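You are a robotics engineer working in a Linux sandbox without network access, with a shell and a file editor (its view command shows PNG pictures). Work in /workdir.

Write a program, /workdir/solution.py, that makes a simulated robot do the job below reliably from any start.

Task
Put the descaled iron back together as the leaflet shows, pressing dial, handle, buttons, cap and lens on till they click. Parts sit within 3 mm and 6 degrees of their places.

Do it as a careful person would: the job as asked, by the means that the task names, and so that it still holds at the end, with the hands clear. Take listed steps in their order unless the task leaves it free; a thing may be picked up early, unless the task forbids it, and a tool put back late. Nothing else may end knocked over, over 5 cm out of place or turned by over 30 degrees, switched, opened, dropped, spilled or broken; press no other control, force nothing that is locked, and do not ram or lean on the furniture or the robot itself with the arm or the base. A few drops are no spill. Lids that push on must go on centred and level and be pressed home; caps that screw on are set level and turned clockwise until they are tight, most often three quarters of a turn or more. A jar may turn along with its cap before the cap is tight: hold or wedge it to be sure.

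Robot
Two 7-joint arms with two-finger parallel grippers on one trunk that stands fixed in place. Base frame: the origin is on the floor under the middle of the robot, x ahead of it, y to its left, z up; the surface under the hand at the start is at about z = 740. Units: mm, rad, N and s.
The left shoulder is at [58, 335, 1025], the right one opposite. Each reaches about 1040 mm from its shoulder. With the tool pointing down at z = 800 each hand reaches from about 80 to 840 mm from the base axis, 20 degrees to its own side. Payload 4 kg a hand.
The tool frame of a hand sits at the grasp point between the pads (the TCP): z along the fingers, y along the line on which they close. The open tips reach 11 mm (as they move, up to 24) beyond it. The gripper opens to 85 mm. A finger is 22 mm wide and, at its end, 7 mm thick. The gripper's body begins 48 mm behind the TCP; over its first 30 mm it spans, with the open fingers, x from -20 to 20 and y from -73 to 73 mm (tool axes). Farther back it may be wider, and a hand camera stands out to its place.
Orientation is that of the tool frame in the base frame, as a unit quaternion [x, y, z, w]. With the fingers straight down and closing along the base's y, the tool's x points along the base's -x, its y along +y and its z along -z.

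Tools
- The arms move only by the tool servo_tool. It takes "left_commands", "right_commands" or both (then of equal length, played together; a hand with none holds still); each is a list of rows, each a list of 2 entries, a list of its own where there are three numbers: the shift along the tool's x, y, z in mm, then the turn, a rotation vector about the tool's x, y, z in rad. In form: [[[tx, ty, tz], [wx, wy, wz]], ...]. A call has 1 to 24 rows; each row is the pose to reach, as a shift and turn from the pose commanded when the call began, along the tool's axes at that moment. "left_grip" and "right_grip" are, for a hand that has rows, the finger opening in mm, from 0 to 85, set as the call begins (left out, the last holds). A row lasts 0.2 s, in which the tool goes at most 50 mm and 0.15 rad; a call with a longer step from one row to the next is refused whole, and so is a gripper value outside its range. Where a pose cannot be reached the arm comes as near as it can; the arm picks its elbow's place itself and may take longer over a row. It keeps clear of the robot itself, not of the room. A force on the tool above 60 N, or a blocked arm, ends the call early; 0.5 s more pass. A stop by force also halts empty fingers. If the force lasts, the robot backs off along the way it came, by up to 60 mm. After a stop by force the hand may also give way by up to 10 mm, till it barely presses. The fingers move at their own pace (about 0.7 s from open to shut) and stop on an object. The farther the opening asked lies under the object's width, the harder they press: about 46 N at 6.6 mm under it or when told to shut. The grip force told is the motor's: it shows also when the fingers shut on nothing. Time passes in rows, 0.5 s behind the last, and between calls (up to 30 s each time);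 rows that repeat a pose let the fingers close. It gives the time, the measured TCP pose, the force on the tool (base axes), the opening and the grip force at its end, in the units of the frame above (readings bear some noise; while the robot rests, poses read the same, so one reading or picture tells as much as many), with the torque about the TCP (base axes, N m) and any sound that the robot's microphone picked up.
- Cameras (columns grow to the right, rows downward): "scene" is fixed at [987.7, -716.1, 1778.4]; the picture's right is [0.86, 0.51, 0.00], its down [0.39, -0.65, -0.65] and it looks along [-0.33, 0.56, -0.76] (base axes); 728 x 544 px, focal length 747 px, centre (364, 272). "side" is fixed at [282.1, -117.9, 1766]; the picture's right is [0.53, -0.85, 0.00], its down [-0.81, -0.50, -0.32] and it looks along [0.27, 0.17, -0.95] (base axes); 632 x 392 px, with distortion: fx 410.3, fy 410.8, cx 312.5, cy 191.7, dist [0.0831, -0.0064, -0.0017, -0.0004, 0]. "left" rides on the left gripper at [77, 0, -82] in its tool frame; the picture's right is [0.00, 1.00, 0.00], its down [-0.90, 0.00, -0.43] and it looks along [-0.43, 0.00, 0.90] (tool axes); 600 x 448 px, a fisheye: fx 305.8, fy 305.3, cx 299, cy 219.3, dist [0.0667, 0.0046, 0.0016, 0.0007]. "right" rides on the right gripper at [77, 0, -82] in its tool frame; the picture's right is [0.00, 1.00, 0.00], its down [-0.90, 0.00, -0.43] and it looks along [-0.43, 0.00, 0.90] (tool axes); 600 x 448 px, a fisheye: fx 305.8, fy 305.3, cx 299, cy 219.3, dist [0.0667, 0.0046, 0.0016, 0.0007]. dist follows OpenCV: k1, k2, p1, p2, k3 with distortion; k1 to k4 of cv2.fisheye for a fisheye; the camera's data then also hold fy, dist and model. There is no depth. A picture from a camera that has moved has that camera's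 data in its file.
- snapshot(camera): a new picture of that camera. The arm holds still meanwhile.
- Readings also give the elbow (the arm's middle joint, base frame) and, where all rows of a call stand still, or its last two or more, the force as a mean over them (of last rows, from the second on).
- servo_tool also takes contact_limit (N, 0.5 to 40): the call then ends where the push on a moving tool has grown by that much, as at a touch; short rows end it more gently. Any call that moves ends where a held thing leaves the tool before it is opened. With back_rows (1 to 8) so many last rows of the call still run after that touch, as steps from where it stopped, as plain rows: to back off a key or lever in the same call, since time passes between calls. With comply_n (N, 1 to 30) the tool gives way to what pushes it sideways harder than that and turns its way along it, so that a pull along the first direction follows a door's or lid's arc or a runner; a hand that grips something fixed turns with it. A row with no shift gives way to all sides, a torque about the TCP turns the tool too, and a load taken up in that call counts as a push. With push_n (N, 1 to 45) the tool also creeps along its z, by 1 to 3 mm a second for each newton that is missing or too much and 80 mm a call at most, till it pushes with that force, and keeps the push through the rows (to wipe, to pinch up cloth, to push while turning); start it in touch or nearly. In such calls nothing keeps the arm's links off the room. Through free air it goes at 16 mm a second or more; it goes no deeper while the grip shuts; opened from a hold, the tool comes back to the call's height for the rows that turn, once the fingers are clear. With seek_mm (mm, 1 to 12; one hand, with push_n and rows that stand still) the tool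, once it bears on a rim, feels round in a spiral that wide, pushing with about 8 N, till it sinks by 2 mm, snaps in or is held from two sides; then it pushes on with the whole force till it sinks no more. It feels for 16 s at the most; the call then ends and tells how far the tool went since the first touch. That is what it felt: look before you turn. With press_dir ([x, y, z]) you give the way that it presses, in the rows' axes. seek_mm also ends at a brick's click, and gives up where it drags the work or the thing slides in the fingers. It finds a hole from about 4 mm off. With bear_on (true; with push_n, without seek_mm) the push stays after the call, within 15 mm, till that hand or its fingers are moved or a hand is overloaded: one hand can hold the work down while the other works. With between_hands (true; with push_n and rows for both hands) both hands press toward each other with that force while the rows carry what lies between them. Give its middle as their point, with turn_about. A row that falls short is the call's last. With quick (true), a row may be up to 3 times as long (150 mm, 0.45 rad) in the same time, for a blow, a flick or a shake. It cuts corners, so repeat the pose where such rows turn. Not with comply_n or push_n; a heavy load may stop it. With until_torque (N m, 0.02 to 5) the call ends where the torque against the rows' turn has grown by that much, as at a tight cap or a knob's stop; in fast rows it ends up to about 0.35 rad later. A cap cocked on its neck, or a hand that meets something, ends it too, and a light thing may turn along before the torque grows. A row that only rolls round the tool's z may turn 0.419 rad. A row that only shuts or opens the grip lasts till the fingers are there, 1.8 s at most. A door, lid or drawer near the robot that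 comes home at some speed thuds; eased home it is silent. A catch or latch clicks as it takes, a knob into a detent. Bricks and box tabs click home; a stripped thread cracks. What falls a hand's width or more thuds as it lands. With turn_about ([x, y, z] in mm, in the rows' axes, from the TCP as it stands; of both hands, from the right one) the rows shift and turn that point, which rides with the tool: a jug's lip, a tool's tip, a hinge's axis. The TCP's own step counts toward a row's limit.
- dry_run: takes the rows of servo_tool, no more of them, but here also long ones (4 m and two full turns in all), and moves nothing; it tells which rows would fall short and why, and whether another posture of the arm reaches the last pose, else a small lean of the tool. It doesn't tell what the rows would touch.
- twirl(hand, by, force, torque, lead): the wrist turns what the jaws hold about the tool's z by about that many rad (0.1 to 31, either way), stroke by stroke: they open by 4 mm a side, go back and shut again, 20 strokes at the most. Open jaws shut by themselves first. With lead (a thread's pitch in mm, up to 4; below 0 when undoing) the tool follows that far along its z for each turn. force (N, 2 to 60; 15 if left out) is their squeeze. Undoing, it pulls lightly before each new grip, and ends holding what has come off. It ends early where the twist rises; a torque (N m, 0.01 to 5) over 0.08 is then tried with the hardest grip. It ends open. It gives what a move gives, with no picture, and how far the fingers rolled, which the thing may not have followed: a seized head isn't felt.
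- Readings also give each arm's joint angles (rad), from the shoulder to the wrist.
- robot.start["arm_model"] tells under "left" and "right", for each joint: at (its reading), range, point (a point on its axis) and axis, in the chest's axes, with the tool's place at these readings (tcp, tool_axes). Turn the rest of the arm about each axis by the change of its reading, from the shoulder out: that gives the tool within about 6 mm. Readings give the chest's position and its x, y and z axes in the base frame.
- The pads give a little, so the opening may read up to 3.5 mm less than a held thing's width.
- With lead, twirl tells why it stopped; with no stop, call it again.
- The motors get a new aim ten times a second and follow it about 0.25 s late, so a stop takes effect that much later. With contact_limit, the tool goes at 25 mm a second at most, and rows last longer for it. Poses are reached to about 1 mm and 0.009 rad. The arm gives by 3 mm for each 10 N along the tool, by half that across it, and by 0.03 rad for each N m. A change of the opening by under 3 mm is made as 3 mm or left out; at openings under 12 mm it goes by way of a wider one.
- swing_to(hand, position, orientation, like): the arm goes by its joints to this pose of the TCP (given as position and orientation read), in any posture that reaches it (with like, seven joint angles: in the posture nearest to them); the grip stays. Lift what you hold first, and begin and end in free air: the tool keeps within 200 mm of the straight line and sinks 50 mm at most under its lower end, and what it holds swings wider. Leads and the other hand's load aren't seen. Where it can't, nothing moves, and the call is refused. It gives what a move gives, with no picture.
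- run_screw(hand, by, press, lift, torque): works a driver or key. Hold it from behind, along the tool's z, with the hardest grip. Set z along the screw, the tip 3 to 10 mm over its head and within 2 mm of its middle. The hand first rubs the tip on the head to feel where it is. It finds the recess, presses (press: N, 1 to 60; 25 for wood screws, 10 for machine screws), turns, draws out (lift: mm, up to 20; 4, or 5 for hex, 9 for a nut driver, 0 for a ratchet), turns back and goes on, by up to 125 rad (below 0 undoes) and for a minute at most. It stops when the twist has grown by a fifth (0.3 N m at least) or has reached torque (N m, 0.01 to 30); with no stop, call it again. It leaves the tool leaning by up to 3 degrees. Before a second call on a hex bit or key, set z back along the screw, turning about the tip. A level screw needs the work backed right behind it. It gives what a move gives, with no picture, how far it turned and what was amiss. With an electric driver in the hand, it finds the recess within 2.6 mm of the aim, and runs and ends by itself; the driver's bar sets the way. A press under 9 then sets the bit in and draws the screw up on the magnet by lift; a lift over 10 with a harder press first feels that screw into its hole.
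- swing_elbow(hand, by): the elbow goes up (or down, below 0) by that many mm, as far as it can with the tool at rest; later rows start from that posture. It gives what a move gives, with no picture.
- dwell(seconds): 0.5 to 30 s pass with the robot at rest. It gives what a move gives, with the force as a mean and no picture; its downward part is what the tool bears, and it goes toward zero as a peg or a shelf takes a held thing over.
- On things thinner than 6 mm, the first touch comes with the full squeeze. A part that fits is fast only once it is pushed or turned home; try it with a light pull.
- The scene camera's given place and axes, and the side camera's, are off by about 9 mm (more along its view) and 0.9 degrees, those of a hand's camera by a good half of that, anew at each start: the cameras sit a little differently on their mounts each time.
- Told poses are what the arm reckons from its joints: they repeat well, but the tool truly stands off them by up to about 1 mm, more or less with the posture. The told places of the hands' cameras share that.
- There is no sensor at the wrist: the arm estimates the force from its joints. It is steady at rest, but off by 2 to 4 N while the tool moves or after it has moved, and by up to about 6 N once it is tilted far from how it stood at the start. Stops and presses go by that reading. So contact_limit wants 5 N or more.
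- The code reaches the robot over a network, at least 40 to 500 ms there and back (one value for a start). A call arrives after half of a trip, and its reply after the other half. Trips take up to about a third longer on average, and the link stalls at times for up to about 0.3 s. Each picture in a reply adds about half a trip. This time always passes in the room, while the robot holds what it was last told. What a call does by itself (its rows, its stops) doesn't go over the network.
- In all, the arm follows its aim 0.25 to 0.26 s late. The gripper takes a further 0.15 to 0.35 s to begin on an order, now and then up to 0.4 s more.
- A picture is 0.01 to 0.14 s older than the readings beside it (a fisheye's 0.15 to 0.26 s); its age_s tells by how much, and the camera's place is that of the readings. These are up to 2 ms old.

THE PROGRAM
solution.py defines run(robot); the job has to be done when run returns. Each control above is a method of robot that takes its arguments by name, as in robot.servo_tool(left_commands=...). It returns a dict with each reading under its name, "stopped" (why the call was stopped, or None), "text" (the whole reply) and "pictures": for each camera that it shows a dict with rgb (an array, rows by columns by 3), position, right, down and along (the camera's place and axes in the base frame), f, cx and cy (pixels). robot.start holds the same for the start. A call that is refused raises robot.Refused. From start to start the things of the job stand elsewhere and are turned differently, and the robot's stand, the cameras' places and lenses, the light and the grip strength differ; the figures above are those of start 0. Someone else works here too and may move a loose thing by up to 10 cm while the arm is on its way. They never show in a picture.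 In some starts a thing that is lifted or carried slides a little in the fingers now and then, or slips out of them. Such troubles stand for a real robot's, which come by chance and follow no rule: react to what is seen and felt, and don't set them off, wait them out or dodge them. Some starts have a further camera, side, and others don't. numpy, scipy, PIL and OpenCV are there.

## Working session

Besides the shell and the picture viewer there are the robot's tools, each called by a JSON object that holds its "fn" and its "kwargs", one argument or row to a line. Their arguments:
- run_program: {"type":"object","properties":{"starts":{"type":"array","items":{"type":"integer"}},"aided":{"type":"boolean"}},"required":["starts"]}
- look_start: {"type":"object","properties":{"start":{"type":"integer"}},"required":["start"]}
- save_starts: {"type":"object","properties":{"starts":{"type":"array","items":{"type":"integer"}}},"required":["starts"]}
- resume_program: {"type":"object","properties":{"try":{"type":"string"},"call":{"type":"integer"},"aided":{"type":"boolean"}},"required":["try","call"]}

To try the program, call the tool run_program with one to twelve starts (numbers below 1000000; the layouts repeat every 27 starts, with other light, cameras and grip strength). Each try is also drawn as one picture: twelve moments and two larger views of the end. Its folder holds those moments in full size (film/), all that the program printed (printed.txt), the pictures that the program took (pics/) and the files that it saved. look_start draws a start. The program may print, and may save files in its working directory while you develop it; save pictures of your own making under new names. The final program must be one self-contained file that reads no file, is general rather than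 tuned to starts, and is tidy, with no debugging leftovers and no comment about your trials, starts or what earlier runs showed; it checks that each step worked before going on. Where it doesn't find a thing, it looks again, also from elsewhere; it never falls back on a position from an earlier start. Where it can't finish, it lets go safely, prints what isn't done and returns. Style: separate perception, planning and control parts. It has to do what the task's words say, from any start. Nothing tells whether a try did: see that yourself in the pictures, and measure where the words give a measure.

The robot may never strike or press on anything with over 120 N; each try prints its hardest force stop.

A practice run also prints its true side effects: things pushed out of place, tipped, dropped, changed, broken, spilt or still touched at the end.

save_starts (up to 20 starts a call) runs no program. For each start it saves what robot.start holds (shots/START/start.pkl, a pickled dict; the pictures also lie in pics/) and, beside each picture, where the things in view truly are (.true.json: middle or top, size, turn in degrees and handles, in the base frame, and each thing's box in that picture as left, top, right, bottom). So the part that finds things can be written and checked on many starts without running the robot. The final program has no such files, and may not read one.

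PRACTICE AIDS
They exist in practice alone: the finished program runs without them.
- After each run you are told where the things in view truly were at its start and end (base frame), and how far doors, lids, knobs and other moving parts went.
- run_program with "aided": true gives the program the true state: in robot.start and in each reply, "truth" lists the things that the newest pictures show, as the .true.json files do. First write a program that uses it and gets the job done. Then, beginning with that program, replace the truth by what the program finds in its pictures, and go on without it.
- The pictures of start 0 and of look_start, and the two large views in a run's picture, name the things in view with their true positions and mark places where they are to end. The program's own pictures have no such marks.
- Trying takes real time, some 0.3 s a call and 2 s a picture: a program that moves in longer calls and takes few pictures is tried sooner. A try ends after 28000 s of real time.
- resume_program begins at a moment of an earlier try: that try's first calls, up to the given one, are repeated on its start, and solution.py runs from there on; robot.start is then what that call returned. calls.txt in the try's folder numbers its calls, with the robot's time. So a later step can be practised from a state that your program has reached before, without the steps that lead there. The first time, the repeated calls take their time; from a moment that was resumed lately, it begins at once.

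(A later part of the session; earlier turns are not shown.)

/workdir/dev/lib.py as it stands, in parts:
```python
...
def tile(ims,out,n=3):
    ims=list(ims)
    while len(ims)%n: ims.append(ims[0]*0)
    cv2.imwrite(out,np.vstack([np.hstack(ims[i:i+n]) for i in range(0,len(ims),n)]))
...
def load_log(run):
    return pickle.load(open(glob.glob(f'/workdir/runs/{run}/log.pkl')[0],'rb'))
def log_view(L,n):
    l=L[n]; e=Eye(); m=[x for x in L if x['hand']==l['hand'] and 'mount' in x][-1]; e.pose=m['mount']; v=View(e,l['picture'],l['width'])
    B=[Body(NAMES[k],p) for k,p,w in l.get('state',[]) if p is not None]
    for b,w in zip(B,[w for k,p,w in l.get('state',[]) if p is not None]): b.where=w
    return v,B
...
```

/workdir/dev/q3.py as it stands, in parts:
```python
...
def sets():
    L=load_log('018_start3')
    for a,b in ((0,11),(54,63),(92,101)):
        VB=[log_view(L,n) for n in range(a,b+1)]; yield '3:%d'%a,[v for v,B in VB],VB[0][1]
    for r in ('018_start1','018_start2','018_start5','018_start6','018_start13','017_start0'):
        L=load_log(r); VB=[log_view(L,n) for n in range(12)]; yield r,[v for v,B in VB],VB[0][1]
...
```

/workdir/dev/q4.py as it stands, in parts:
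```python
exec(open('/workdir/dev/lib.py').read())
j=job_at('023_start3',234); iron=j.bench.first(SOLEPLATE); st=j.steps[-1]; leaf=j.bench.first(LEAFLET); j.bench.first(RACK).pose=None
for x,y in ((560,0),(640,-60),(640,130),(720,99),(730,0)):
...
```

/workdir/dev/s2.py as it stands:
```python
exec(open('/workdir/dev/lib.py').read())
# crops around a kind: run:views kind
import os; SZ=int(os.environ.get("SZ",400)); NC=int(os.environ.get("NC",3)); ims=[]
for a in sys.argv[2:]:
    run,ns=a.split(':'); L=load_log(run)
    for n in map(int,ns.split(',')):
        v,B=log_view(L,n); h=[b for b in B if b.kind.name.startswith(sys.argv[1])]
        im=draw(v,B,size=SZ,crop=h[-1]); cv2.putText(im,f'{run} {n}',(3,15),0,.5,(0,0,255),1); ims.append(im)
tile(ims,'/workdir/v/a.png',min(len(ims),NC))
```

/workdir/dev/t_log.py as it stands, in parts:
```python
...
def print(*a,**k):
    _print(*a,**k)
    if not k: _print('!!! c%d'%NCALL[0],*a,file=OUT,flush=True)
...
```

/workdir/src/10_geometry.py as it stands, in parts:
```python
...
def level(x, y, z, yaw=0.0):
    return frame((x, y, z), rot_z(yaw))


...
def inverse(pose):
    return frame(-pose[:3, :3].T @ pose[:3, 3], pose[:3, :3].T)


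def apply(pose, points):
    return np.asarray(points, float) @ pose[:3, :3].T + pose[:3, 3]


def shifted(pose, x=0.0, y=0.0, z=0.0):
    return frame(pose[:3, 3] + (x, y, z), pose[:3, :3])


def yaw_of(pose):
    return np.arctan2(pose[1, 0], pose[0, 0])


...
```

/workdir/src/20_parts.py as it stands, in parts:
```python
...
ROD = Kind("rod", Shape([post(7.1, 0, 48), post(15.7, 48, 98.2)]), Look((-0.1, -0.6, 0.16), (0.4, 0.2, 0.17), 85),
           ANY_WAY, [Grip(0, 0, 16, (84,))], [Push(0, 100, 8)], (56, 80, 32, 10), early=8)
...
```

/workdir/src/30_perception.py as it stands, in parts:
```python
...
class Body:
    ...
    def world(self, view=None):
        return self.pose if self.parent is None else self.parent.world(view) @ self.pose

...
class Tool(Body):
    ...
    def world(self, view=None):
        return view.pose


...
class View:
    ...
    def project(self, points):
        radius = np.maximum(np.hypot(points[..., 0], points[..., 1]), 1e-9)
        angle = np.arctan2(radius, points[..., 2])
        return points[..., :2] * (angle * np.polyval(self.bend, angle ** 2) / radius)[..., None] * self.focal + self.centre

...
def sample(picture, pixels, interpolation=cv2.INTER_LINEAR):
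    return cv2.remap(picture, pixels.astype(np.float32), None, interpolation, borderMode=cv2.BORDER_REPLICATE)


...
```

{"fn": "run_program", "kwargs": {
  "starts": [1,2,4,5,6,7,8,9,10,11,12,13],
  "aided": true
}}

```text
start 1: the simulator could not run this start; take another

start 2: the program ran to its end; ended at 1892 s after 733 calls; force stops 0; side effects: none; picture: runs/024_start2/film.png
truly, at the start (base frame, mm): steel iron soleplate middle [630.0, 146.0, 762.0], turned 102.0 degrees; cream thermostat middle [481.0, -284.0, 759.0], turned 66.0 degrees; red steam seal middle [577.0, -37.0, 756.0], turned -139.0 degrees; dark heat skirt middle [598.0, 481.0, 748.0], turned 88.0 degrees; teal water tank middle [699.0, -97.0, 767.0], turned -28.0 degrees; white heel rest middle [713.0, 422.0, 772.0], turned 20.0 degrees; white piston pump middle [511.0, 88.0, 777.0], turned -89.0 degrees; white piston pump middle [512.0, 38.0, 777.0], turned -89.0 degrees; green anti-scale rod middle [513.0, -13.0, 796.0], turned -89.0 degrees; yellow heat dial middle [647.0, -258.0, 747.0], turned -126.0 degrees; iron handle middle [464.0, 509.0, 755.0], turned -103.0 degrees; blue pump button middle [465.0, -171.0, 747.0], turned -144.0 degrees; blue pump button middle [477.0, 297.0, 747.0], turned 52.0 degrees; white filler cap middle [890.0, -75.0, 748.0], turned 66.0 degrees; orange pilot lens middle [461.0, -62.0, 747.0], turned 163.0 degrees; wooden parts rack middle [512.0, 63.0, 760.0], turned -89.0 degrees
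truly, at the end (base frame, mm): steel iron soleplate middle [632.0, 144.0, 762.0], turned 102.0 degrees; cream thermostat middle [640.0, 105.0, 767.0], turned 103.0 degrees; red steam seal middle [622.0, 192.0, 764.0], turned -131.0 degrees; dark heat skirt middle [632.0, 142.0, 764.0], turned 102.0 degrees; teal water tank middle [623.0, 186.0, 799.0], turned 101.0 degrees; white heel rest middle [651.0, 54.0, 804.0], turned 102.0 degrees; white piston pump middle [616.0, 159.0, 827.0], turned -79.0 degrees; white piston pump middle [641.0, 164.0, 827.0], turned -49.0 degrees; green anti-scale rod middle [622.0, 191.0, 820.0], turned -119.0 degrees; yellow heat dial middle [640.0, 105.0, 783.0], turned -20.0 degrees; iron handle middle [637.0, 122.0, 841.0], turned 102.0 degrees; blue pump button middle [641.0, 165.0, 857.0], turned -87.0 degrees; blue pump button middle [616.0, 160.0, 857.0], turned 80.0 degrees; white filler cap middle [617.0, 221.0, 804.0], turned 17.0 degrees; orange pilot lens middle [651.0, 55.0, 857.0], turned 176.0 degrees
Setback: the handle does not go home.
The iron is back together.

start 4: the simulator could not run this start; take another

start 5: the simulator could not run this start; take another

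start 6: the program ran to its end; ended at 1531 s after 594 calls; force stops 0; side effects: none; picture: runs/024_start6/film.png
truly, at the start (base frame, mm): steel iron soleplate middle [727.0, 55.0, 762.0], turned -81.0 degrees; cream thermostat middle [510.0, -159.0, 759.0], turned -132.0 degrees; red steam seal middle [829.0, 68.0, 756.0], turned 177.0 degrees; dark heat skirt middle [692.0, 283.0, 748.0], turned -1.0 degrees; teal water tank middle [642.0, -198.0, 767.0], turned 131.0 degrees; white heel rest middle [904.0, 328.0, 772.0], turned -26.0 degrees; white piston pump middle [594.0, 68.0, 777.0], turned -83.0 degrees; white piston pump middle [600.0, 19.0, 777.0], turned -83.0 degrees; green anti-scale rod middle [607.0, -32.0, 796.0], turned -83.0 degrees; yellow heat dial middle [596.0, -315.0, 747.0], turned 112.0 degrees; iron handle middle [519.0, 318.0, 755.0], turned 81.0 degrees; blue pump button middle [672.0, -342.0, 747.0], turned 52.0 degrees; blue pump button middle [622.0, -422.0, 747.0], turned 163.0 degrees; white filler cap middle [770.0, -332.0, 748.0], turned 116.0 degrees; orange pilot lens middle [497.0, -299.0, 747.0], turned 61.0 degrees; wooden parts rack middle [597.0, 43.0, 760.0], turned -83.0 degrees
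truly, at the end (base frame, mm): steel iron soleplate middle [727.0, 56.0, 762.0], turned -81.0 degrees; cream thermostat middle [722.0, 94.0, 767.0], turned -80.0 degrees; red steam seal middle [735.0, 7.0, 764.0], turned -173.0 degrees; dark heat skirt middle [727.0, 58.0, 764.0], turned -80.0 degrees; teal water tank middle [734.0, 13.0, 799.0], turned -81.0 degrees; white heel rest middle [713.0, 146.0, 804.0], turned 99.0 degrees; white piston pump middle [743.0, 39.0, 827.0], turned -82.0 degrees; white piston pump middle [718.0, 36.0, 827.0], turned -51.0 degrees; green anti-scale rod middle [607.0, -32.0, 796.0], turned -83.0 degrees; yellow heat dial middle [722.0, 94.0, 783.0], turned 92.0 degrees; iron handle middle [725.0, 78.0, 841.0], turned -81.0 degrees; blue pump button middle [672.0, -342.0, 747.0], turned 52.0 degrees; blue pump button middle [622.0, -422.0, 747.0], turned 163.0 degrees; white filler cap middle [770.0, -332.0, 748.0], turned 116.0 degrees; orange pilot lens middle [497.0, -299.0, 747.0], turned 61.0 degrees
Setback: the left arm stopped in row 4 (left hand): the arm was blocked; the commanded pose is now the measured one.
Setback: the left arm stopped in row 4 (left hand): the arm was blocked; the commanded pose is now the measured one.
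Setback: the left arm stopped in row 4 (left hand): the arm was blocked; the commanded pose is now the measured one.
Setback: the left arm stopped in row 4 (left hand): the arm was blocked; the commanded pose is now the measured one.
Setback: the left arm stopped in row 4 (left hand): the arm was blocked; the commanded pose is now the measured one.
Setback: the left arm stopped in row 4 (left hand): the arm was blocked; the commanded pose is now the measured one.
Not done: handle, button, button, rod, lens, cap.

start 7: the simulator could not run this start; take another

start 8: the simulator could not run this start; take another

start 9: the program did not end by itself; ended at 341 s after 170 calls; force stops 0; side effects: none; picture: runs/024_start9/film.png
truly, at the start (base frame, mm): steel iron soleplate middle [571.0, 29.0, 762.0], turned 145.0 degrees; cream thermostat middle [598.0, -312.0, 759.0], turned 87.0 degrees; red steam seal middle [360.0, 286.0, 756.0], turned 5.0 degrees; dark heat skirt middle [548.0, 225.0, 748.0], turned -6.0 degrees; teal water tank middle [399.0, -228.0, 767.0], turned -83.0 degrees; white heel rest middle [609.0, 371.0, 772.0], turned 1.0 degrees; white piston pump middle [376.0, 109.0, 777.0], turned -80.0 degrees; white piston pump middle [385.0, 60.0, 777.0], turned -80.0 degrees; green anti-scale rod middle [394.0, 10.0, 796.0], turned -80.0 degrees; yellow heat dial middle [506.0, -128.0, 747.0], turned -95.0 degrees; iron handle middle [433.0, 378.0, 755.0], turned -171.0 degrees; blue pump button middle [560.0, -216.0, 747.0], turned -162.0 degrees; blue pump button middle [731.0, -244.0, 747.0], turned 52.0 degrees; white filler cap middle [633.0, -189.0, 748.0], turned -126.0 degrees; orange pilot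 lens middle [549.0, -272.0, 747.0], turned -80.0 degrees; wooden parts rack middle [381.0, 85.0, 760.0], turned -80.0 degrees
truly, at the end (base frame, mm): steel iron soleplate middle [571.0, 29.0, 762.0], turned 145.0 degrees; cream thermostat middle [603.0, 7.0, 767.0], turned 146.0 degrees; red steam seal middle [531.0, 57.0, 764.0], turned -12.0 degrees; dark heat skirt middle [572.0, 29.0, 764.0], turned 145.0 degrees; teal water tank middle [439.0, -148.0, 767.0], turned -83.0 degrees; white heel rest middle [609.0, 371.0, 772.0], turned 1.0 degrees; white piston pump middle [376.0, 109.0, 777.0], turned -80.0 degrees; white piston pump middle [385.0, 60.0, 777.0], turned -80.0 degrees; green anti-scale rod middle [394.0, 10.0, 796.0], turned -80.0 degrees; yellow heat dial middle [506.0, -128.0, 747.0], turned -95.0 degrees; iron handle middle [433.0, 378.0, 755.0], turned -171.0 degrees; blue pump button middle [560.0, -216.0, 747.0], turned -162.0 degrees; blue pump button middle [731.0, -244.0, 747.0], turned 52.0 degrees; white filler cap middle [633.0, -189.0, 748.0], turned -126.0 degrees; orange pilot lens middle [549.0, -272.0, 747.0], turned -80.0 degrees; mug middle [960.0, 500.0, 787.0], turned 50.0 degrees
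Setback: the tank is not where it was.

start 10: the program ran to its end; ended at 1412 s after 677 calls; force stops 0; side effects: none; picture: runs/024_start10/film.png
truly, at the start (base frame, mm): steel iron soleplate middle [660.0, 81.0, 762.0], turned 95.0 degrees; cream thermostat middle [474.0, -304.0, 759.0], turned -121.0 degrees; red steam seal middle [467.0, 256.0, 756.0], turned -88.0 degrees; dark heat skirt middle [698.0, 309.0, 748.0], turned -11.0 degrees; teal water tank middle [755.0, -126.0, 767.0], turned 112.0 degrees; white heel rest middle [650.0, 462.0, 772.0], turned -89.0 degrees; white piston pump middle [537.0, 114.0, 777.0], turned -86.0 degrees; white piston pump middle [540.0, 64.0, 777.0], turned -86.0 degrees; green anti-scale rod middle [544.0, 13.0, 796.0], turned -86.0 degrees; yellow heat dial middle [522.0, -97.0, 747.0], turned -109.0 degrees; iron handle middle [516.0, 388.0, 755.0], turned -78.0 degrees; blue pump button middle [460.0, 143.0, 747.0], turned 57.0 degrees; blue pump button middle [631.0, -105.0, 747.0], turned 2.0 degrees; white filler cap middle [623.0, -171.0, 748.0], turned 87.0 degrees; orange pilot lens middle [476.0, 79.0, 747.0], turned -92.0 degrees; wooden parts rack middle [539.0, 89.0, 760.0], turned -86.0 degrees
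truly, at the end (base frame, mm): steel iron soleplate middle [662.0, 81.0, 762.0], turned 94.0 degrees; cream thermostat middle [666.0, 43.0, 767.0], turned -85.0 degrees; red steam seal middle [659.0, 131.0, 764.0], turned -97.0 degrees; dark heat skirt middle [663.0, 80.0, 764.0], turned 94.0 degrees; teal water tank middle [660.0, 126.0, 799.0], turned 94.0 degrees; white heel rest middle [670.0, -9.0, 804.0], turned 94.0 degrees; white piston pump middle [649.0, 100.0, 827.0], turned -87.0 degrees; white piston pump middle [674.0, 101.0, 827.0], turned -41.0 degrees; green anti-scale rod middle [660.0, 130.0, 820.0], turned -117.0 degrees; yellow heat dial middle [666.0, 43.0, 783.0], turned -150.0 degrees; iron handle middle [665.0, 60.0, 841.0], turned 94.0 degrees; blue pump button middle [675.0, 102.0, 857.0], turned 75.0 degrees; blue pump button middle [650.0, 100.0, 857.0], turned 36.0 degrees; orange pilot lens middle [670.0, -9.0, 857.0], turned -103.0 degrees
Setback: the left arm stopped in row 3 (left hand): the held thing left the tool; the commanded pose is now the measured one.
Setback: the button is not where it was.
The iron is back together.

start 11: the program ran to its end; ended at 1650 s after 570 calls; force stops 0; side effects: none; picture: runs/024_start11/film.png
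truly, at the start (base frame, mm): steel iron soleplate middle [631.0, -41.0, 762.0], turned -99.0 degrees; cream thermostat middle [760.0, -477.0, 759.0], turned 18.0 degrees; red steam seal middle [566.0, 255.0, 756.0], turned -131.0 degrees; dark heat skirt middle [676.0, 165.0, 748.0], turned 0.0 degrees; teal water tank middle [619.0, -465.0, 767.0], turned -155.0 degrees; white heel rest middle [707.0, 322.0, 772.0], turned -173.0 degrees; white piston pump middle [488.0, 64.0, 777.0], turned -92.0 degrees; white piston pump middle [486.0, 14.0, 777.0], turned -92.0 degrees; green anti-scale rod middle [484.0, -37.0, 796.0], turned -92.0 degrees; yellow heat dial middle [502.0, -250.0, 747.0], turned 33.0 degrees; iron handle middle [456.0, 311.0, 755.0], turned -122.0 degrees; blue pump button middle [464.0, -166.0, 747.0], turned 169.0 degrees; blue pump button middle [601.0, -238.0, 747.0], turned 133.0 degrees; white filler cap middle [750.0, -142.0, 748.0], turned -85.0 degrees; orange pilot lens middle [820.0, -326.0, 747.0], turned -91.0 degrees; wooden parts rack middle [487.0, 39.0, 760.0], turned -92.0 degrees
truly, at the end (base frame, mm): steel iron soleplate middle [632.0, -39.0, 762.0], turned -99.0 degrees; dark heat skirt middle [633.0, -37.0, 764.0], turned -98.0 degrees; teal water tank middle [625.0, -82.0, 799.0], turned -99.0 degrees; white heel rest middle [646.0, 52.0, 804.0], turned 81.0 degrees; white piston pump middle [642.0, -59.0, 827.0], turned -129.0 degrees; white piston pump middle [617.0, -55.0, 827.0], turned -129.0 degrees; green anti-scale rod middle [484.0, -38.0, 796.0], turned -92.0 degrees; yellow heat dial middle [639.0, 0.0, 783.0], turned 99.0 degrees; iron handle middle [637.0, -16.0, 841.0], turned -99.0 degrees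; blue pump button middle [464.0, -166.0, 747.0], turned 169.0 degrees; blue pump button middle [601.0, -238.0, 747.0], turned 133.0 degrees; white filler cap middle [750.0, -142.0, 748.0], turned -85.0 degrees; orange pilot lens middle [820.0, -326.0, 747.0], turned -91.0 degrees
Setback: the left arm stopped in row 4 (left hand): the arm was blocked; the commanded pose is now the measured one.
Setback: the right arm stopped in row 4 (right hand): the arm was blocked; the commanded pose is now the measured one.
Setback: the left arm stopped in row 4 (left hand): the arm was blocked; the commanded pose is now the measured one.
Setback: the right arm stopped in row 4 (right hand): the arm was blocked; the commanded pose is now the measured one.
Setback: the left arm stopped in row 4 (left hand): the arm was blocked; the commanded pose is now the measured one.
Setback: the right arm stopped in row 4 (right hand): the arm was blocked; the commanded pose is now the measured one.
Not done: handle, button, button, rod, lens, cap.

start 12: the program ran to its end; ended at 1889 s after 696 calls; force stops 0; side effects: none; picture: runs/024_start12/film.png
truly, at the start (base frame, mm): steel iron soleplate middle [696.0, 59.0, 762.0], turned 87.0 degrees; cream thermostat middle [401.0, -252.0, 759.0], turned -38.0 degrees; red steam seal middle [601.0, 197.0, 756.0], turned -121.0 degrees; dark heat skirt middle [598.0, 357.0, 748.0], turned -95.0 degrees; teal water tank middle [546.0, 32.0, 767.0], turned -166.0 degrees; white heel rest middle [777.0, 359.0, 772.0], turned 83.0 degrees; white piston pump middle [421.0, 71.0, 777.0], turned -82.0 degrees; white piston pump middle [428.0, 22.0, 777.0], turned -82.0 degrees; green anti-scale rod middle [436.0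, -29.0, 796.0], turned -82.0 degrees; yellow heat dial middle [673.0, -147.0, 747.0], turned 129.0 degrees; iron handle middle [493.0, 265.0, 755.0], turned 92.0 degrees; blue pump button middle [585.0, -334.0, 747.0], turned 58.0 degrees; blue pump button middle [568.0, -191.0, 747.0], turned -28.0 degrees; white filler cap middle [506.0, -293.0, 748.0], turned 31.0 degrees; orange pilot lens middle [459.0, -239.0, 747.0], turned -164.0 degrees; wooden parts rack middle [425.0, 47.0, 760.0], turned -82.0 degrees
truly, at the end (base frame, mm): steel iron soleplate middle [695.0, 57.0, 762.0], turned 89.0 degrees; cream thermostat middle [695.0, 17.0, 767.0], turned 90.0 degrees; red steam seal middle [696.0, 106.0, 764.0], turned -123.0 degrees; dark heat skirt middle [695.0, 54.0, 764.0], turned 89.0 degrees; teal water tank middle [696.0, 100.0, 799.0], turned 89.0 degrees; white heel rest middle [694.0, -35.0, 804.0], turned -91.0 degrees; white piston pump middle [684.0, 75.0, 827.0], turned -76.0 degrees; white piston pump middle [709.0, 75.0, 827.0], turned -46.0 degrees; green anti-scale rod middle [435.0, -27.0, 796.0], turned -81.0 degrees; yellow heat dial middle [695.0, 17.0, 783.0], turned -156.0 degrees; iron handle middle [695.0, 33.0, 841.0], turned 89.0 degrees; blue pump button middle [585.0, -334.0, 747.0], turned 58.0 degrees; blue pump button middle [568.0, -191.0, 747.0], turned -28.0 degrees; white filler cap middle [506.0, -293.0, 748.0], turned 31.0 degrees; orange pilot lens middle [459.0, -239.0, 747.0], turned -164.0 degrees
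Setback: the thermostat is not where it was.
Setback: the left arm stopped in row 4 (left hand): the held thing left the tool; the commanded pose is now the measured one.
Setback: the left arm stopped in row 4 (left hand): the arm was blocked; the commanded pose is now the measured one.
Setback: the right arm stopped in row 4 (right hand): the arm was blocked; the commanded pose is now the measured one.
Setback: the left arm stopped in row 4 (left hand): the arm was blocked; the commanded pose is now the measured one.
Setback: the right arm stopped in row 4 (right hand): the arm was blocked; the commanded pose is now the measured one.
Setback: the left arm stopped in row 4 (left hand): the arm was blocked; the commanded pose is now the measured one.
Setback: the left arm stopped in row 4 (left hand): the arm was blocked; the commanded pose is now the measured one.
Not done: handle, button, button, rod, lens, cap.

start 13: the program ran to its end; ended at 2220 s after 825 calls; force stops 0; side effects: none; picture: runs/024_start13/film.png
truly, at the start (base frame, mm): steel iron soleplate middle [552.0, 119.0, 762.0], turned -94.0 degrees; cream thermostat middle [460.0, -172.0, 759.0], turned -110.0 degrees; red steam seal middle [451.0, 105.0, 756.0], turned -9.0 degrees; dark heat skirt middle [564.0, 306.0, 748.0], turned 0.0 degrees; teal water tank middle [615.0, -111.0, 767.0], turned -105.0 degrees; white heel rest middle [626.0, 452.0, 772.0], turned -12.0 degrees; white piston pump middle [391.0, 53.0, 777.0], turned -89.0 degrees; white piston pump middle [392.0, 3.0, 777.0], turned -89.0 degrees; green anti-scale rod middle [393.0, -48.0, 796.0], turned -89.0 degrees; yellow heat dial middle [700.0, -229.0, 747.0], turned -11.0 degrees;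 iron handle middle [463.0, 420.0, 755.0], turned 13.0 degrees; blue pump button middle [657.0, 17.0, 747.0], turned 28.0 degrees; blue pump button middle [598.0, -312.0, 747.0], turned -51.0 degrees; white filler cap middle [499.0, -258.0, 748.0], turned 168.0 degrees; orange pilot lens middle [407.0, -222.0, 747.0], turned 122.0 degrees; wooden parts rack middle [392.0, 28.0, 760.0], turned -89.0 degrees
truly, at the end (base frame, mm): steel iron soleplate middle [552.0, 119.0, 762.0], turned -94.0 degrees; cream thermostat middle [555.0, 158.0, 767.0], turned -92.0 degrees; red steam seal middle [550.0, 70.0, 764.0], turned -13.0 degrees; dark heat skirt middle [553.0, 121.0, 764.0], turned -93.0 degrees; teal water tank middle [550.0, 75.0, 799.0], turned -93.0 degrees; white heel rest middle [558.0, 209.0, 804.0], turned -93.0 degrees; white piston pump middle [565.0, 99.0, 827.0], turned -63.0 degrees; white piston pump middle [539.0, 101.0, 827.0], turned -63.0 degrees; green anti-scale rod middle [396.0, -50.0, 796.0], turned -101.0 degrees; yellow heat dial middle [555.0, 158.0, 783.0], turned 59.0 degrees; iron handle middle [554.0, 140.0, 841.0], turned -93.0 degrees; blue pump button middle [564.0, 98.0, 857.0], turned 40.0 degrees; blue pump button middle [540.0, 100.0, 857.0], turned -55.0 degrees; white filler cap middle [499.0, -258.0, 748.0], turned 168.0 degrees; orange pilot lens middle [407.0, -222.0, 747.0], turned 122.0 degrees
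Setback: the rod meets something over its guide.
Setback: the rod meets something over its guide.
Setback: the rod is nowhere to be seen.
Setback: the rod is nowhere to be seen.
Setback: the rod is nowhere to be seen.
Setback: the rod is nowhere to be seen.
Not done: rod, lens, cap.
```

```bash
cd /workdir; for s in 6 11 12; do echo "== $s"; awk '/## handle/{f=1} f&&/w0.0|!!!|PRESS/{print; n++} /!!!/&&f{exit}' runs/024_start$s/log.txt | cut -c1-150 | tail -5; done; echo == 2;  awk '/## handle/{f=1} f&&/!!!|PRESS|heard|STEP|##/{print; n++} /STEP button/{exit}' runs/024_start2/log.txt | cut -c1-150; for s in 2 10 13; do grep -h "heard" runs/024_start$s/log.txt | grep -o "F \[[^]]*\]" | tr '\n' ' '; echo; done; tail -3 runs/024_start9/log.txt | cut -c1-200; grep -h END runs/024*/log.txt
```

```text
== 6
    c365 l w0.0 miss [ 3.6 -4.6 16. ] z0.1 F [ 3 -1 18] d [-0.2  0.3] r [-7 -6 -3]  
    c366 l w0.0 miss [ 5.5 -6.6 23.4] z0.1 F [ 2 -2 26] d [-0.2  0.3] r [-5 -2 -3]  
    c367 l w0.0 miss [ 7.1 -8.4 30.7] z0.0 F [ 4 -4 33] d [-0.4  0.5] r [-10  -7  -4]  
    c368 l w0.0 miss [  9.3 -10.   39.3] z0.4 F [-1  4  2] d [-0.3  1.1] r [-13 -10  -5]  stops so far: 1 | stopped in row 4 (left hand): the arm was 
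!!! c368 Setback: the left arm stopped in row 4 (left hand): the arm was blocked; the commanded pose is now the measured one.
== 11
    c336 l w0.0 miss [ 3.  -5.2 15.3] z0.1 F [ 0 -3 17] d [-0.1  0.1] r [ 0 -3  0]  
    c337 l w0.0 miss [ 4.3 -7.5 22.9] z0.0 F [ 1 -5 25] d [-0.2  0.2] r [ 0 -6 -2]  
    c338 l w0.0 miss [ 5.5 -9.6 30.4] z-0.1 F [ 0 -5 35] d [-0.2  0.4] r [-1 -4 -3]  
    c339 l w0.0 miss [  7.2 -10.6  37.1] z0.2 F [-2  0  2] d [0.4 1.3] r [-4 -8 -4]  stops so far: 1 | stopped in row 4 (left hand): the arm was block
!!! c339 Setback: the left arm stopped in row 4 (left hand): the arm was blocked; the commanded pose is now the measured one.
== 12
    c442 l w0.0 miss [ 3.6  1.1 16. ] z0.4 F [-1  4 17] d [ 0.1 -0.3] r [ 5 -2  3]  
    c443 l w0.0 miss [ 5.2  1.8 23.7] z0.3 F [-3  6 26] d [ 0.1 -0.3] r [ 1 -2  2]  
    c444 l w0.0 miss [ 6.6  1.9 30.5] z0.2 F [-3  6 33] d [ 0.1 -0.8] r [10 -1  3]  
    c445 l w0.0 miss [ 8.9  2.3 38.5] z0.6 F [-2  1  3] d [ 0.9 -1.1] r [10  1  5]  stops so far: 1 | stopped in row 4 (left hand): the arm was blocke
!!! c445 Setback: the left arm stopped in row 4 (left hand): the arm was blocked; the commanded pose is now the measured one.
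== 2
## handle left cost0 tilt-0 early0 c363 t908
  PRESS handle x-42 gap0.7 click False left tilt-7 c384
  PRESS handle x-54 gap0.7 click False left tilt-7 c400
  PRESS handle x-30 gap0.7 click False left tilt-7 c416
!!! c432 Setback: the handle does not go home.
STEP heel rest c465
## handle left cost0 tilt-0 early0 c465 t1234
## heel rest left cost3 tilt-0 early0 c484 t1312
  PRESS heel rest x0 gap0.6 click False left tilt-7 c505
STEP handle c514
## handle left cost0 tilt-0 early0 c514 t1417
    c547 l w0.0 miss [ 5.9  1.6 27.2] z-0.1 F [-6  6 36] d [ 0.5 -1.4] r [14  7  3]  heard: snap
  PRESS handle x-42 gap0.2 click True left tilt-7 c538
STEP button c550
F [-3 -2 33] F [-6  6 36] F [ 2 -1 19] F [ 1 -2 19] F [ 0 -3 27] F [ 1 -1 19] 
F [-2  2 25] F [-5  7 35] F [ 0  1 25] F [ 1 -1 17] F [1 0 0] F [-1  0 27] 
F [ 0 -1 32] F [ 0 -5 29] F [-1  0 26] F [ 0  0 17] 
  track tank [30] True [-0.9  0.4  0.  -0.   0.2 -3.9] sup79
  track tank [30, 31] False [-74.7  48.6  -0.    0.3   0.1  -4.4] sup68
!!! c137 Setback: the tank is not where it was.
END c677 t1411 cpu255 rss737
END c570 t1649 cpu517 rss748
END c696 t1889 cpu435 rss823
END c825 t2219 cpu1751 rss864
END c733 t1892 cpu224 rss564
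END c594 t1531 cpu381 rss750
```

```bash
cd /workdir; awk '/STEP rod/{f=1} f{print; n++} n>48{exit}' runs/024_start13/log.txt | cut -c1-190
```

```text
STEP rod c402
## rod left cost2 tilt-0 early2 c402 t955
  track rod [78] True [ 0.2 -0.1 -0.3  0.5 -2.   0.5] sup58
  track rod [78, 79] True [-0.1  0.1  0.3 -0.3  1.2 -0.4] sup61
    c410 l 7.0 w30.0 miss [-0.8  0.8  0.5] z0.5 F [-1 -1 -1]  
    c411 l w15.9 miss [-0.8  0.9  0.6] z0.6 F [-1 -1  0]  
  held 80 [-5.2 -0.3  0.  -0.3 -5.6  0.5] sup61 w 15.9
  held 81 [  -4.4    0.3   -0.3   -0.2 -104.7    0.3] sup62 w 15.9
  track handle [81] True [ 0.1 -1.8 -0.2  2.2 -1.3  3.7] sup72
  held 82 [-0.3 -0.1 -0.   0.6 -5.  -1. ] sup69 w 15.9
  track handle [81, 82] True [-0.2 -0.1 -0.9  0.5 -0.7  0.3] sup65
    c421 l 7.0 w15.9 miss [ 0.9  0.  34.4] z83.4 F [-1  0  0]  T
!!! c421 Setback: the rod meets something over its guide.
  held 83 [ -1.5   0.1   0.    0.5 -28.7  -0.7] sup77 w 15.6
  track rack [83] True [-1.  -0.3 -0.3  0.2 -1.6 -0.1] sup57
  held 84 [-0.7 -0.1  0.   0.6 -9.2 -0.9] sup63 w 15.6
  track rack [83, 84] True [-0.1 -0.  -0.5  0.1 -0.2 -0.9] sup59
    c429 l 7.0 w15.6 miss [ 0.3 -0.7 11.3] z38.3 F [ 0 -2  2]  T
  GAUGE rod 4.6
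    c430 l 7.0 w15.6 miss [ 0.6 -0.  40.8] z33.8 F [ 0 -1  0]  T
    c431 l 7.0 w15.6 miss [ 1.  -0.2 40.8] z33.8 F [ 0 -2  0]  T
    c432 l 7.0 w15.6 miss [ 0.8 -0.5 40.7] z33.7 F [-1 -1  0]  T
    c433 l 7.0 w15.6 miss [ 0.6 -0.1 40.7] z33.7 F [ 0 -2  0]  T
    c434 l 7.0 w15.6 miss [ 1.2 -0.1 40.6] z33.6 F [-1 -2  0]  T
    c435 l 7.0 w15.6 miss [ 0.7 -0.3 40.5] z33.5 F [ 0 -2  1]  T
    c436 l 7.0 w15.6 miss [ 1.4 -0.4 40.4] z33.4 F [-1 -2  0]  T
    c437 l 7.0 w15.6 miss [ 1.3 -0.6 40.6] z33.6 F [-1 -2  0]  T
    c438 l 7.0 w15.6 miss [ 1.  -0.6 40.4] z33.4 F [-1 -1  0]  T
    c439 l 7.0 w15.6 miss [ 0.4 -0.3 40.7] z33.7 F [-1 -1  0]  T
    c440 l 7.0 w15.6 miss [ 1.  -0.1 40.5] z33.5 F [-1  0  0]  T
    c441 l 7.0 w15.6 miss [ 0.5 -0.6 40.4] z33.4 F [-1 -1  0]  T
    c442 l 7.0 w15.6 miss [ 1.1 -0.1 40.5] z33.5 F [-1 -1  0]  T
    c443 l 7.0 w15.6 miss [ 0.9 -0.1 40.6] z33.6 F [ 0 -2  1]  T
    c444 l 7.0 w15.6 miss [ 0.9 -0.3 40.5] z33.5 F [-1  0  0]  T
    c445 l 7.0 w15.6 miss [ 0.9 -0.  40.5] z33.5 F [ 0 -2  0]  T
  FEEL rod False calls 17 gap33.5 off 0.2 -1.3 left
  held 85 [ 0.1 -0.1  0.   0.2 16.4 -0.2] sup81 w 15.6
  track rack [85] True [ 1.3  0.7  0.5 -0.2  0.4  4. ] sup54
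  held 86 [-0.1 -0.   0.   0.3 -2.2 -0.4] sup62 w 15.6
  track rack [85, 86] True [-0.1  0.1 -0.2 -0.1 -0.1  0.5] sup58
    c452 l 7.0 w15.6 miss [ 0.8 -0.9  6.2] z33.2 F [-1 -1  1]  T
  GAUGE rod -0.8
    c453 l 7.0 w15.6 miss [ 0.7 -1.  41.2] z34.2 F [ 0 -1  0]  T
    c454 l 7.0 w15.6 miss [ 0.7 -0.7 41.1] z34.1 F [ 0 -1  0]  T
    c455 l 7.0 w15.6 miss [ 0.9 -0.8 40.9] z33.9 F [ 0 -1 -1]  T
    c456 l 7.0 w15.6 miss [ 0.2 -1.  40.9] z33.9 F [-2  0 -1]  T
    c457 l 7.0 w15.6 miss [ 0.4 -0.4 41.1] z34.1 F [ 0 -2  0]  T
    c458 l 7.0 w15.6 miss [ 0.5 -0.6 40.7] z33.7 F [ 0 -1 -1]  T
    c459 l 7.0 w15.6 miss [ 0.3 -0.5 40.9] z33.9 F [ 0 -1  0]  T
```

```bash
cd /workdir; SZ=380 NC=4 python3 dev/s2.py rod 024_start13:79,80,81,82,83,84,85,86; awk '/## handle/{f=1} f&&/w0.0/{print; n++} n>9{exit}' runs/024_start2/log.txt | cut -c1-120;  awk '/STEP rod/{f=1} f{print}' runs/024_start13/log.txt | grep -v " 7.0 w15" | sed -n 26,80p | cut -c1-170
```

```text
    c389 l 7.0 w0.0 miss [0.1 0.  9.4] z0.4 F [1 0 5]  T
    c390 l w0.0 miss [1.7 0.5 7.7] z0.3 F [ 1  1 13] d [ 0.3 -0.3] r [2 6 2]  
    c391 l w0.0 miss [ 3.   1.2 14.9] z0.2 F [ 0  2 22] d [ 0.4 -0.4] r [6 8 3]  
    c392 l w0.0 miss [ 4.2  1.8 21.4] z0.1 F [-2  5 30] d [ 0.5 -0.5] r [10  9  3]  
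    c393 l w0.0 miss [ 5.4  2.2 27.9] z-0.0 F [-4  7 39] d [ 0.5 -0.7] r [16  6  5]  
    c394 l w0.0 miss [ 6.7  2.6 33.9] z-0.1 F [-5  8 47] d [ 0.8 -1. ] r [16 13  7]  
    c395 l w0.0 miss [ 7.5  3.1 39.2] z0.1 F [-6  8 53] d [ 0.8 -1. ] r [17 10  7]  
    c396 l w0.0 miss [ 8.1  2.9 40.9] z-0.0 F [-5  8 55] d [ 1.  -1.4] r [26 15 10]  
    c397 l w0.0 miss [ 8.3  2.4 41. ] z-0.0 F [-5  8 55] d [ 1.2 -1.9] r [26 15 10]  
    c398 l w0.0 miss [-0.1 -0.5  0.5] z0.5 F [ 1 -2  5] d [-0.2 -0.5] r [2 6 9]  
STOCK [87, 104] 183s sole 553,117/-93 leaf 745,154/-4 rack 395,-51/-88 lens 407,-223/0 cap 499,-259/0
STEP rod c520
## rod left cost2 tilt-0 early2 c520 t1345
  track rod [105] True [ 1.7 -1.1  0.   3.3  0.7  1. ] sup50
  track rod [105, 106] True [ 0.  -0.  -0.4  2.4  0.8 -1.3] sup59
    c527 l 7.0 w30.4 miss [-0.2 -0.  -0.1] z-0.1 F [ 0 -1 -1]  
    c528 l w15.6 miss [-0.2 -0.  -0.1] z-0.1 F [-1 -2 -2]  
  held 107 [-0.8 -0.1  0.1 -0.3 68.8  0.6] sup57 w 15.6
  held 108 [-0.2  0.1  0.   0.1 -9.1 -0.2] sup40 w 15.6
  track handle [108] True [-0.1 -1.   0.  -0.2  0.4 -1.1] sup68
  held 109 [ -3.6  -0.1   0.   -1.3 -82.1   2. ] sup60 w 15.6
  track handle [108, 109] True [-0.2 -0.1 -1.1  0.1 -0.4  1.9] sup58
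  GAUGE rod 3.2
  FEEL rod False calls 17 gap55.4 off 0.2 -1.3 left
  held 110 [ -4.4  -0.4  -0.    0.2 -79.7  -0.2] sup64 w 15.6
  track handle [110] True [ 0.8 -0.1  1.1  0.5  1.9  2. ] sup71
  held 111 [-0.1 -0.   0.   0.1 -0.4 -0.2] sup61 w 15.6
  track handle [110, 111] True [ 0.   0.2 -1.1  0.3 -0.9 -2.6] sup63
!!! c561 Setback: the rod meets something over its guide.
  held 112 [-0.7  0.3  0.  -0.3 -9.5  0.6] sup59 w 15.6
  track rack [112] True [0.1 0.1 0.4 1.3 2.7 0.1] sup56
  held 113 [-0.2 -0.   0.   0.  -2.3  0. ] sup62 w 15.6
  track rack [112, 113] True [-0.1 -0.  -0.2  0.2 -0.1 -1.1] sup60
  GAUGE rod -0.1
  FEEL rod True calls 15 gap-0.2 off -1.2 -0.3 left
    c587 r w85.2 miss [0.4 0.4 2.2] z141.6 F [ 0 -2 -1]  
STOCK [114, 123] 128s sole 553,116/-93 leaf 745,154/-4 rack MISSING lens 407,-223/0 cap 499,-259/0
STOCK [114, 131] 211s sole 553,117/-93 leaf 745,154/-4 rack MISSING lens 407,-223/0 cap 499,-259/0
STEP rod c645
!!! c645 Setback: the rod is nowhere to be seen.
STOCK [132, 141] 153s sole 553,116/-93 leaf 745,154/-4 rack MISSING lens 407,-223/0 cap 499,-259/0
STOCK [132, 149] 140s sole 553,116/-93 leaf 745,154/-4 rack MISSING lens 407,-223/0 cap 499,-259/0
STEP rod c704
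!!! c704 Setback: the rod is nowhere to be seen.
STOCK [150, 159] 134s sole 553,116/-93 leaf 745,158/-4 rack MISSING lens 407,-223/0 cap 499,-259/0
STOCK [150, 167] 146s sole 553,116/-93 leaf 744,154/-4 rack MISSING lens 407,-223/0 cap 499,-259/0
STEP rod c763
!!! c763 Setback: the rod is nowhere to be seen.
STOCK [168, 177] 136s sole 553,117/-93 leaf 744,154/-4 rack MISSING lens 407,-223/0 cap 499,-259/0
STOCK [168, 185] 142s sole 553,116/-93 leaf 744,154/-4 rack MISSING lens 407,-223/0 cap 499,-259/0
STEP rod c822
!!! c822 Setback: the rod is nowhere to be seen.
!!! c825 Not done: rod, lens, cap.
END c825 t2219 cpu1751 rss864
```

View /workdir/v/a.png

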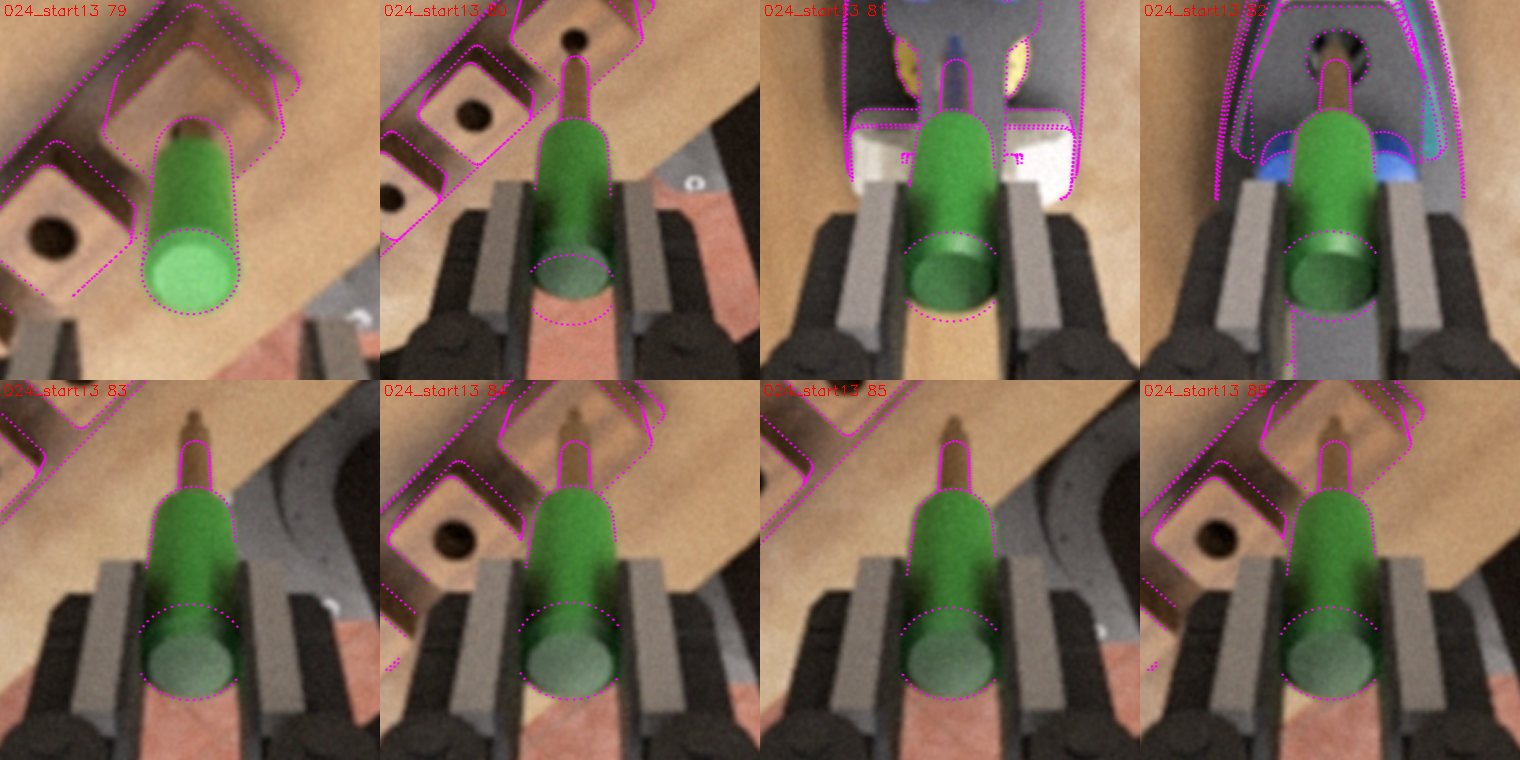

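```bash
cd /workdir; cat > dev/q6.py <<'E'
exec(open('/workdir/dev/lib.py').read())
# rectified side view of the rod (x across = rod's y, rows = z) in the first view after the pick, pose carried over from the last view before
ims=[]
for run in ('017_start0','023_start3','024_start2','024_start10','024_start13'):
    L=load_log(run); n=[i for i,l in enumerate(L) if any(k=='rod' and w=='held' for k,p,w in l.get('state',[]))][0]
    v,B=log_view(L,n); v0,B0=log_view(L,n-1); r0=[b for b in B0 if b.kind is ROD][0]; r=[b for b in B if b.kind is ROD][0]
    pose=shifted(r0.pose,z=45); pose=level(*pose[:3,3],yaw_of(v.pose)); print(run,n,(inverse(pose)@r.pose)[:3,3])
    eye=apply(inverse(pose),v.eye.world(v)[:3,3]); ang=np.arctan2(eye[1],eye[0]); pose=pose@level(0,0,0,ang); print('  eye',apply(inverse(pose),v.eye.world(v)[:3,3]))
    z,y=np.mgrid[125:-25:-.2,-20:20:.2]; P=np.stack([0*y,y,z],-1); px=v.project(apply(inverse(v.eye.world(v))@pose,P))
    im=(sample(v.rgb,px,cv2.INTER_CUBIC).clip(0,1)[:,:,::-1]*255).astype('u1').copy()
    for zz in range(-20,121,10): cv2.line(im,(0,int((125-zz)*5)),(25,int((125-zz)*5)),(0,0,255),1); cv2.putText(im,str(zz),(27,int((125-zz)*5)+4),0,.35,(0,0,255),1)
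    ims.append(im)
tile(ims,'/workdir/v/a.png',5)
E
python3 dev/q6.py
```

```text
017_start0 96 [-5.98  0.4   1.62]
  eye [ 55.47   0.   204.68]
023_start3 32 [-0.69 -0.06 -0.6 ]
  eye [ 25.2    0.   226.15]
024_start2 110 [-3.84  0.37  1.26]
  eye [ 74.29   0.   187.57]
024_start10 113 [-5.27  0.25  1.7 ]
  eye [ 64.81   0.   191.82]
024_start13 80 [-4.86  0.29  1.56]
  eye [ 78.02   0.   194.14]
```

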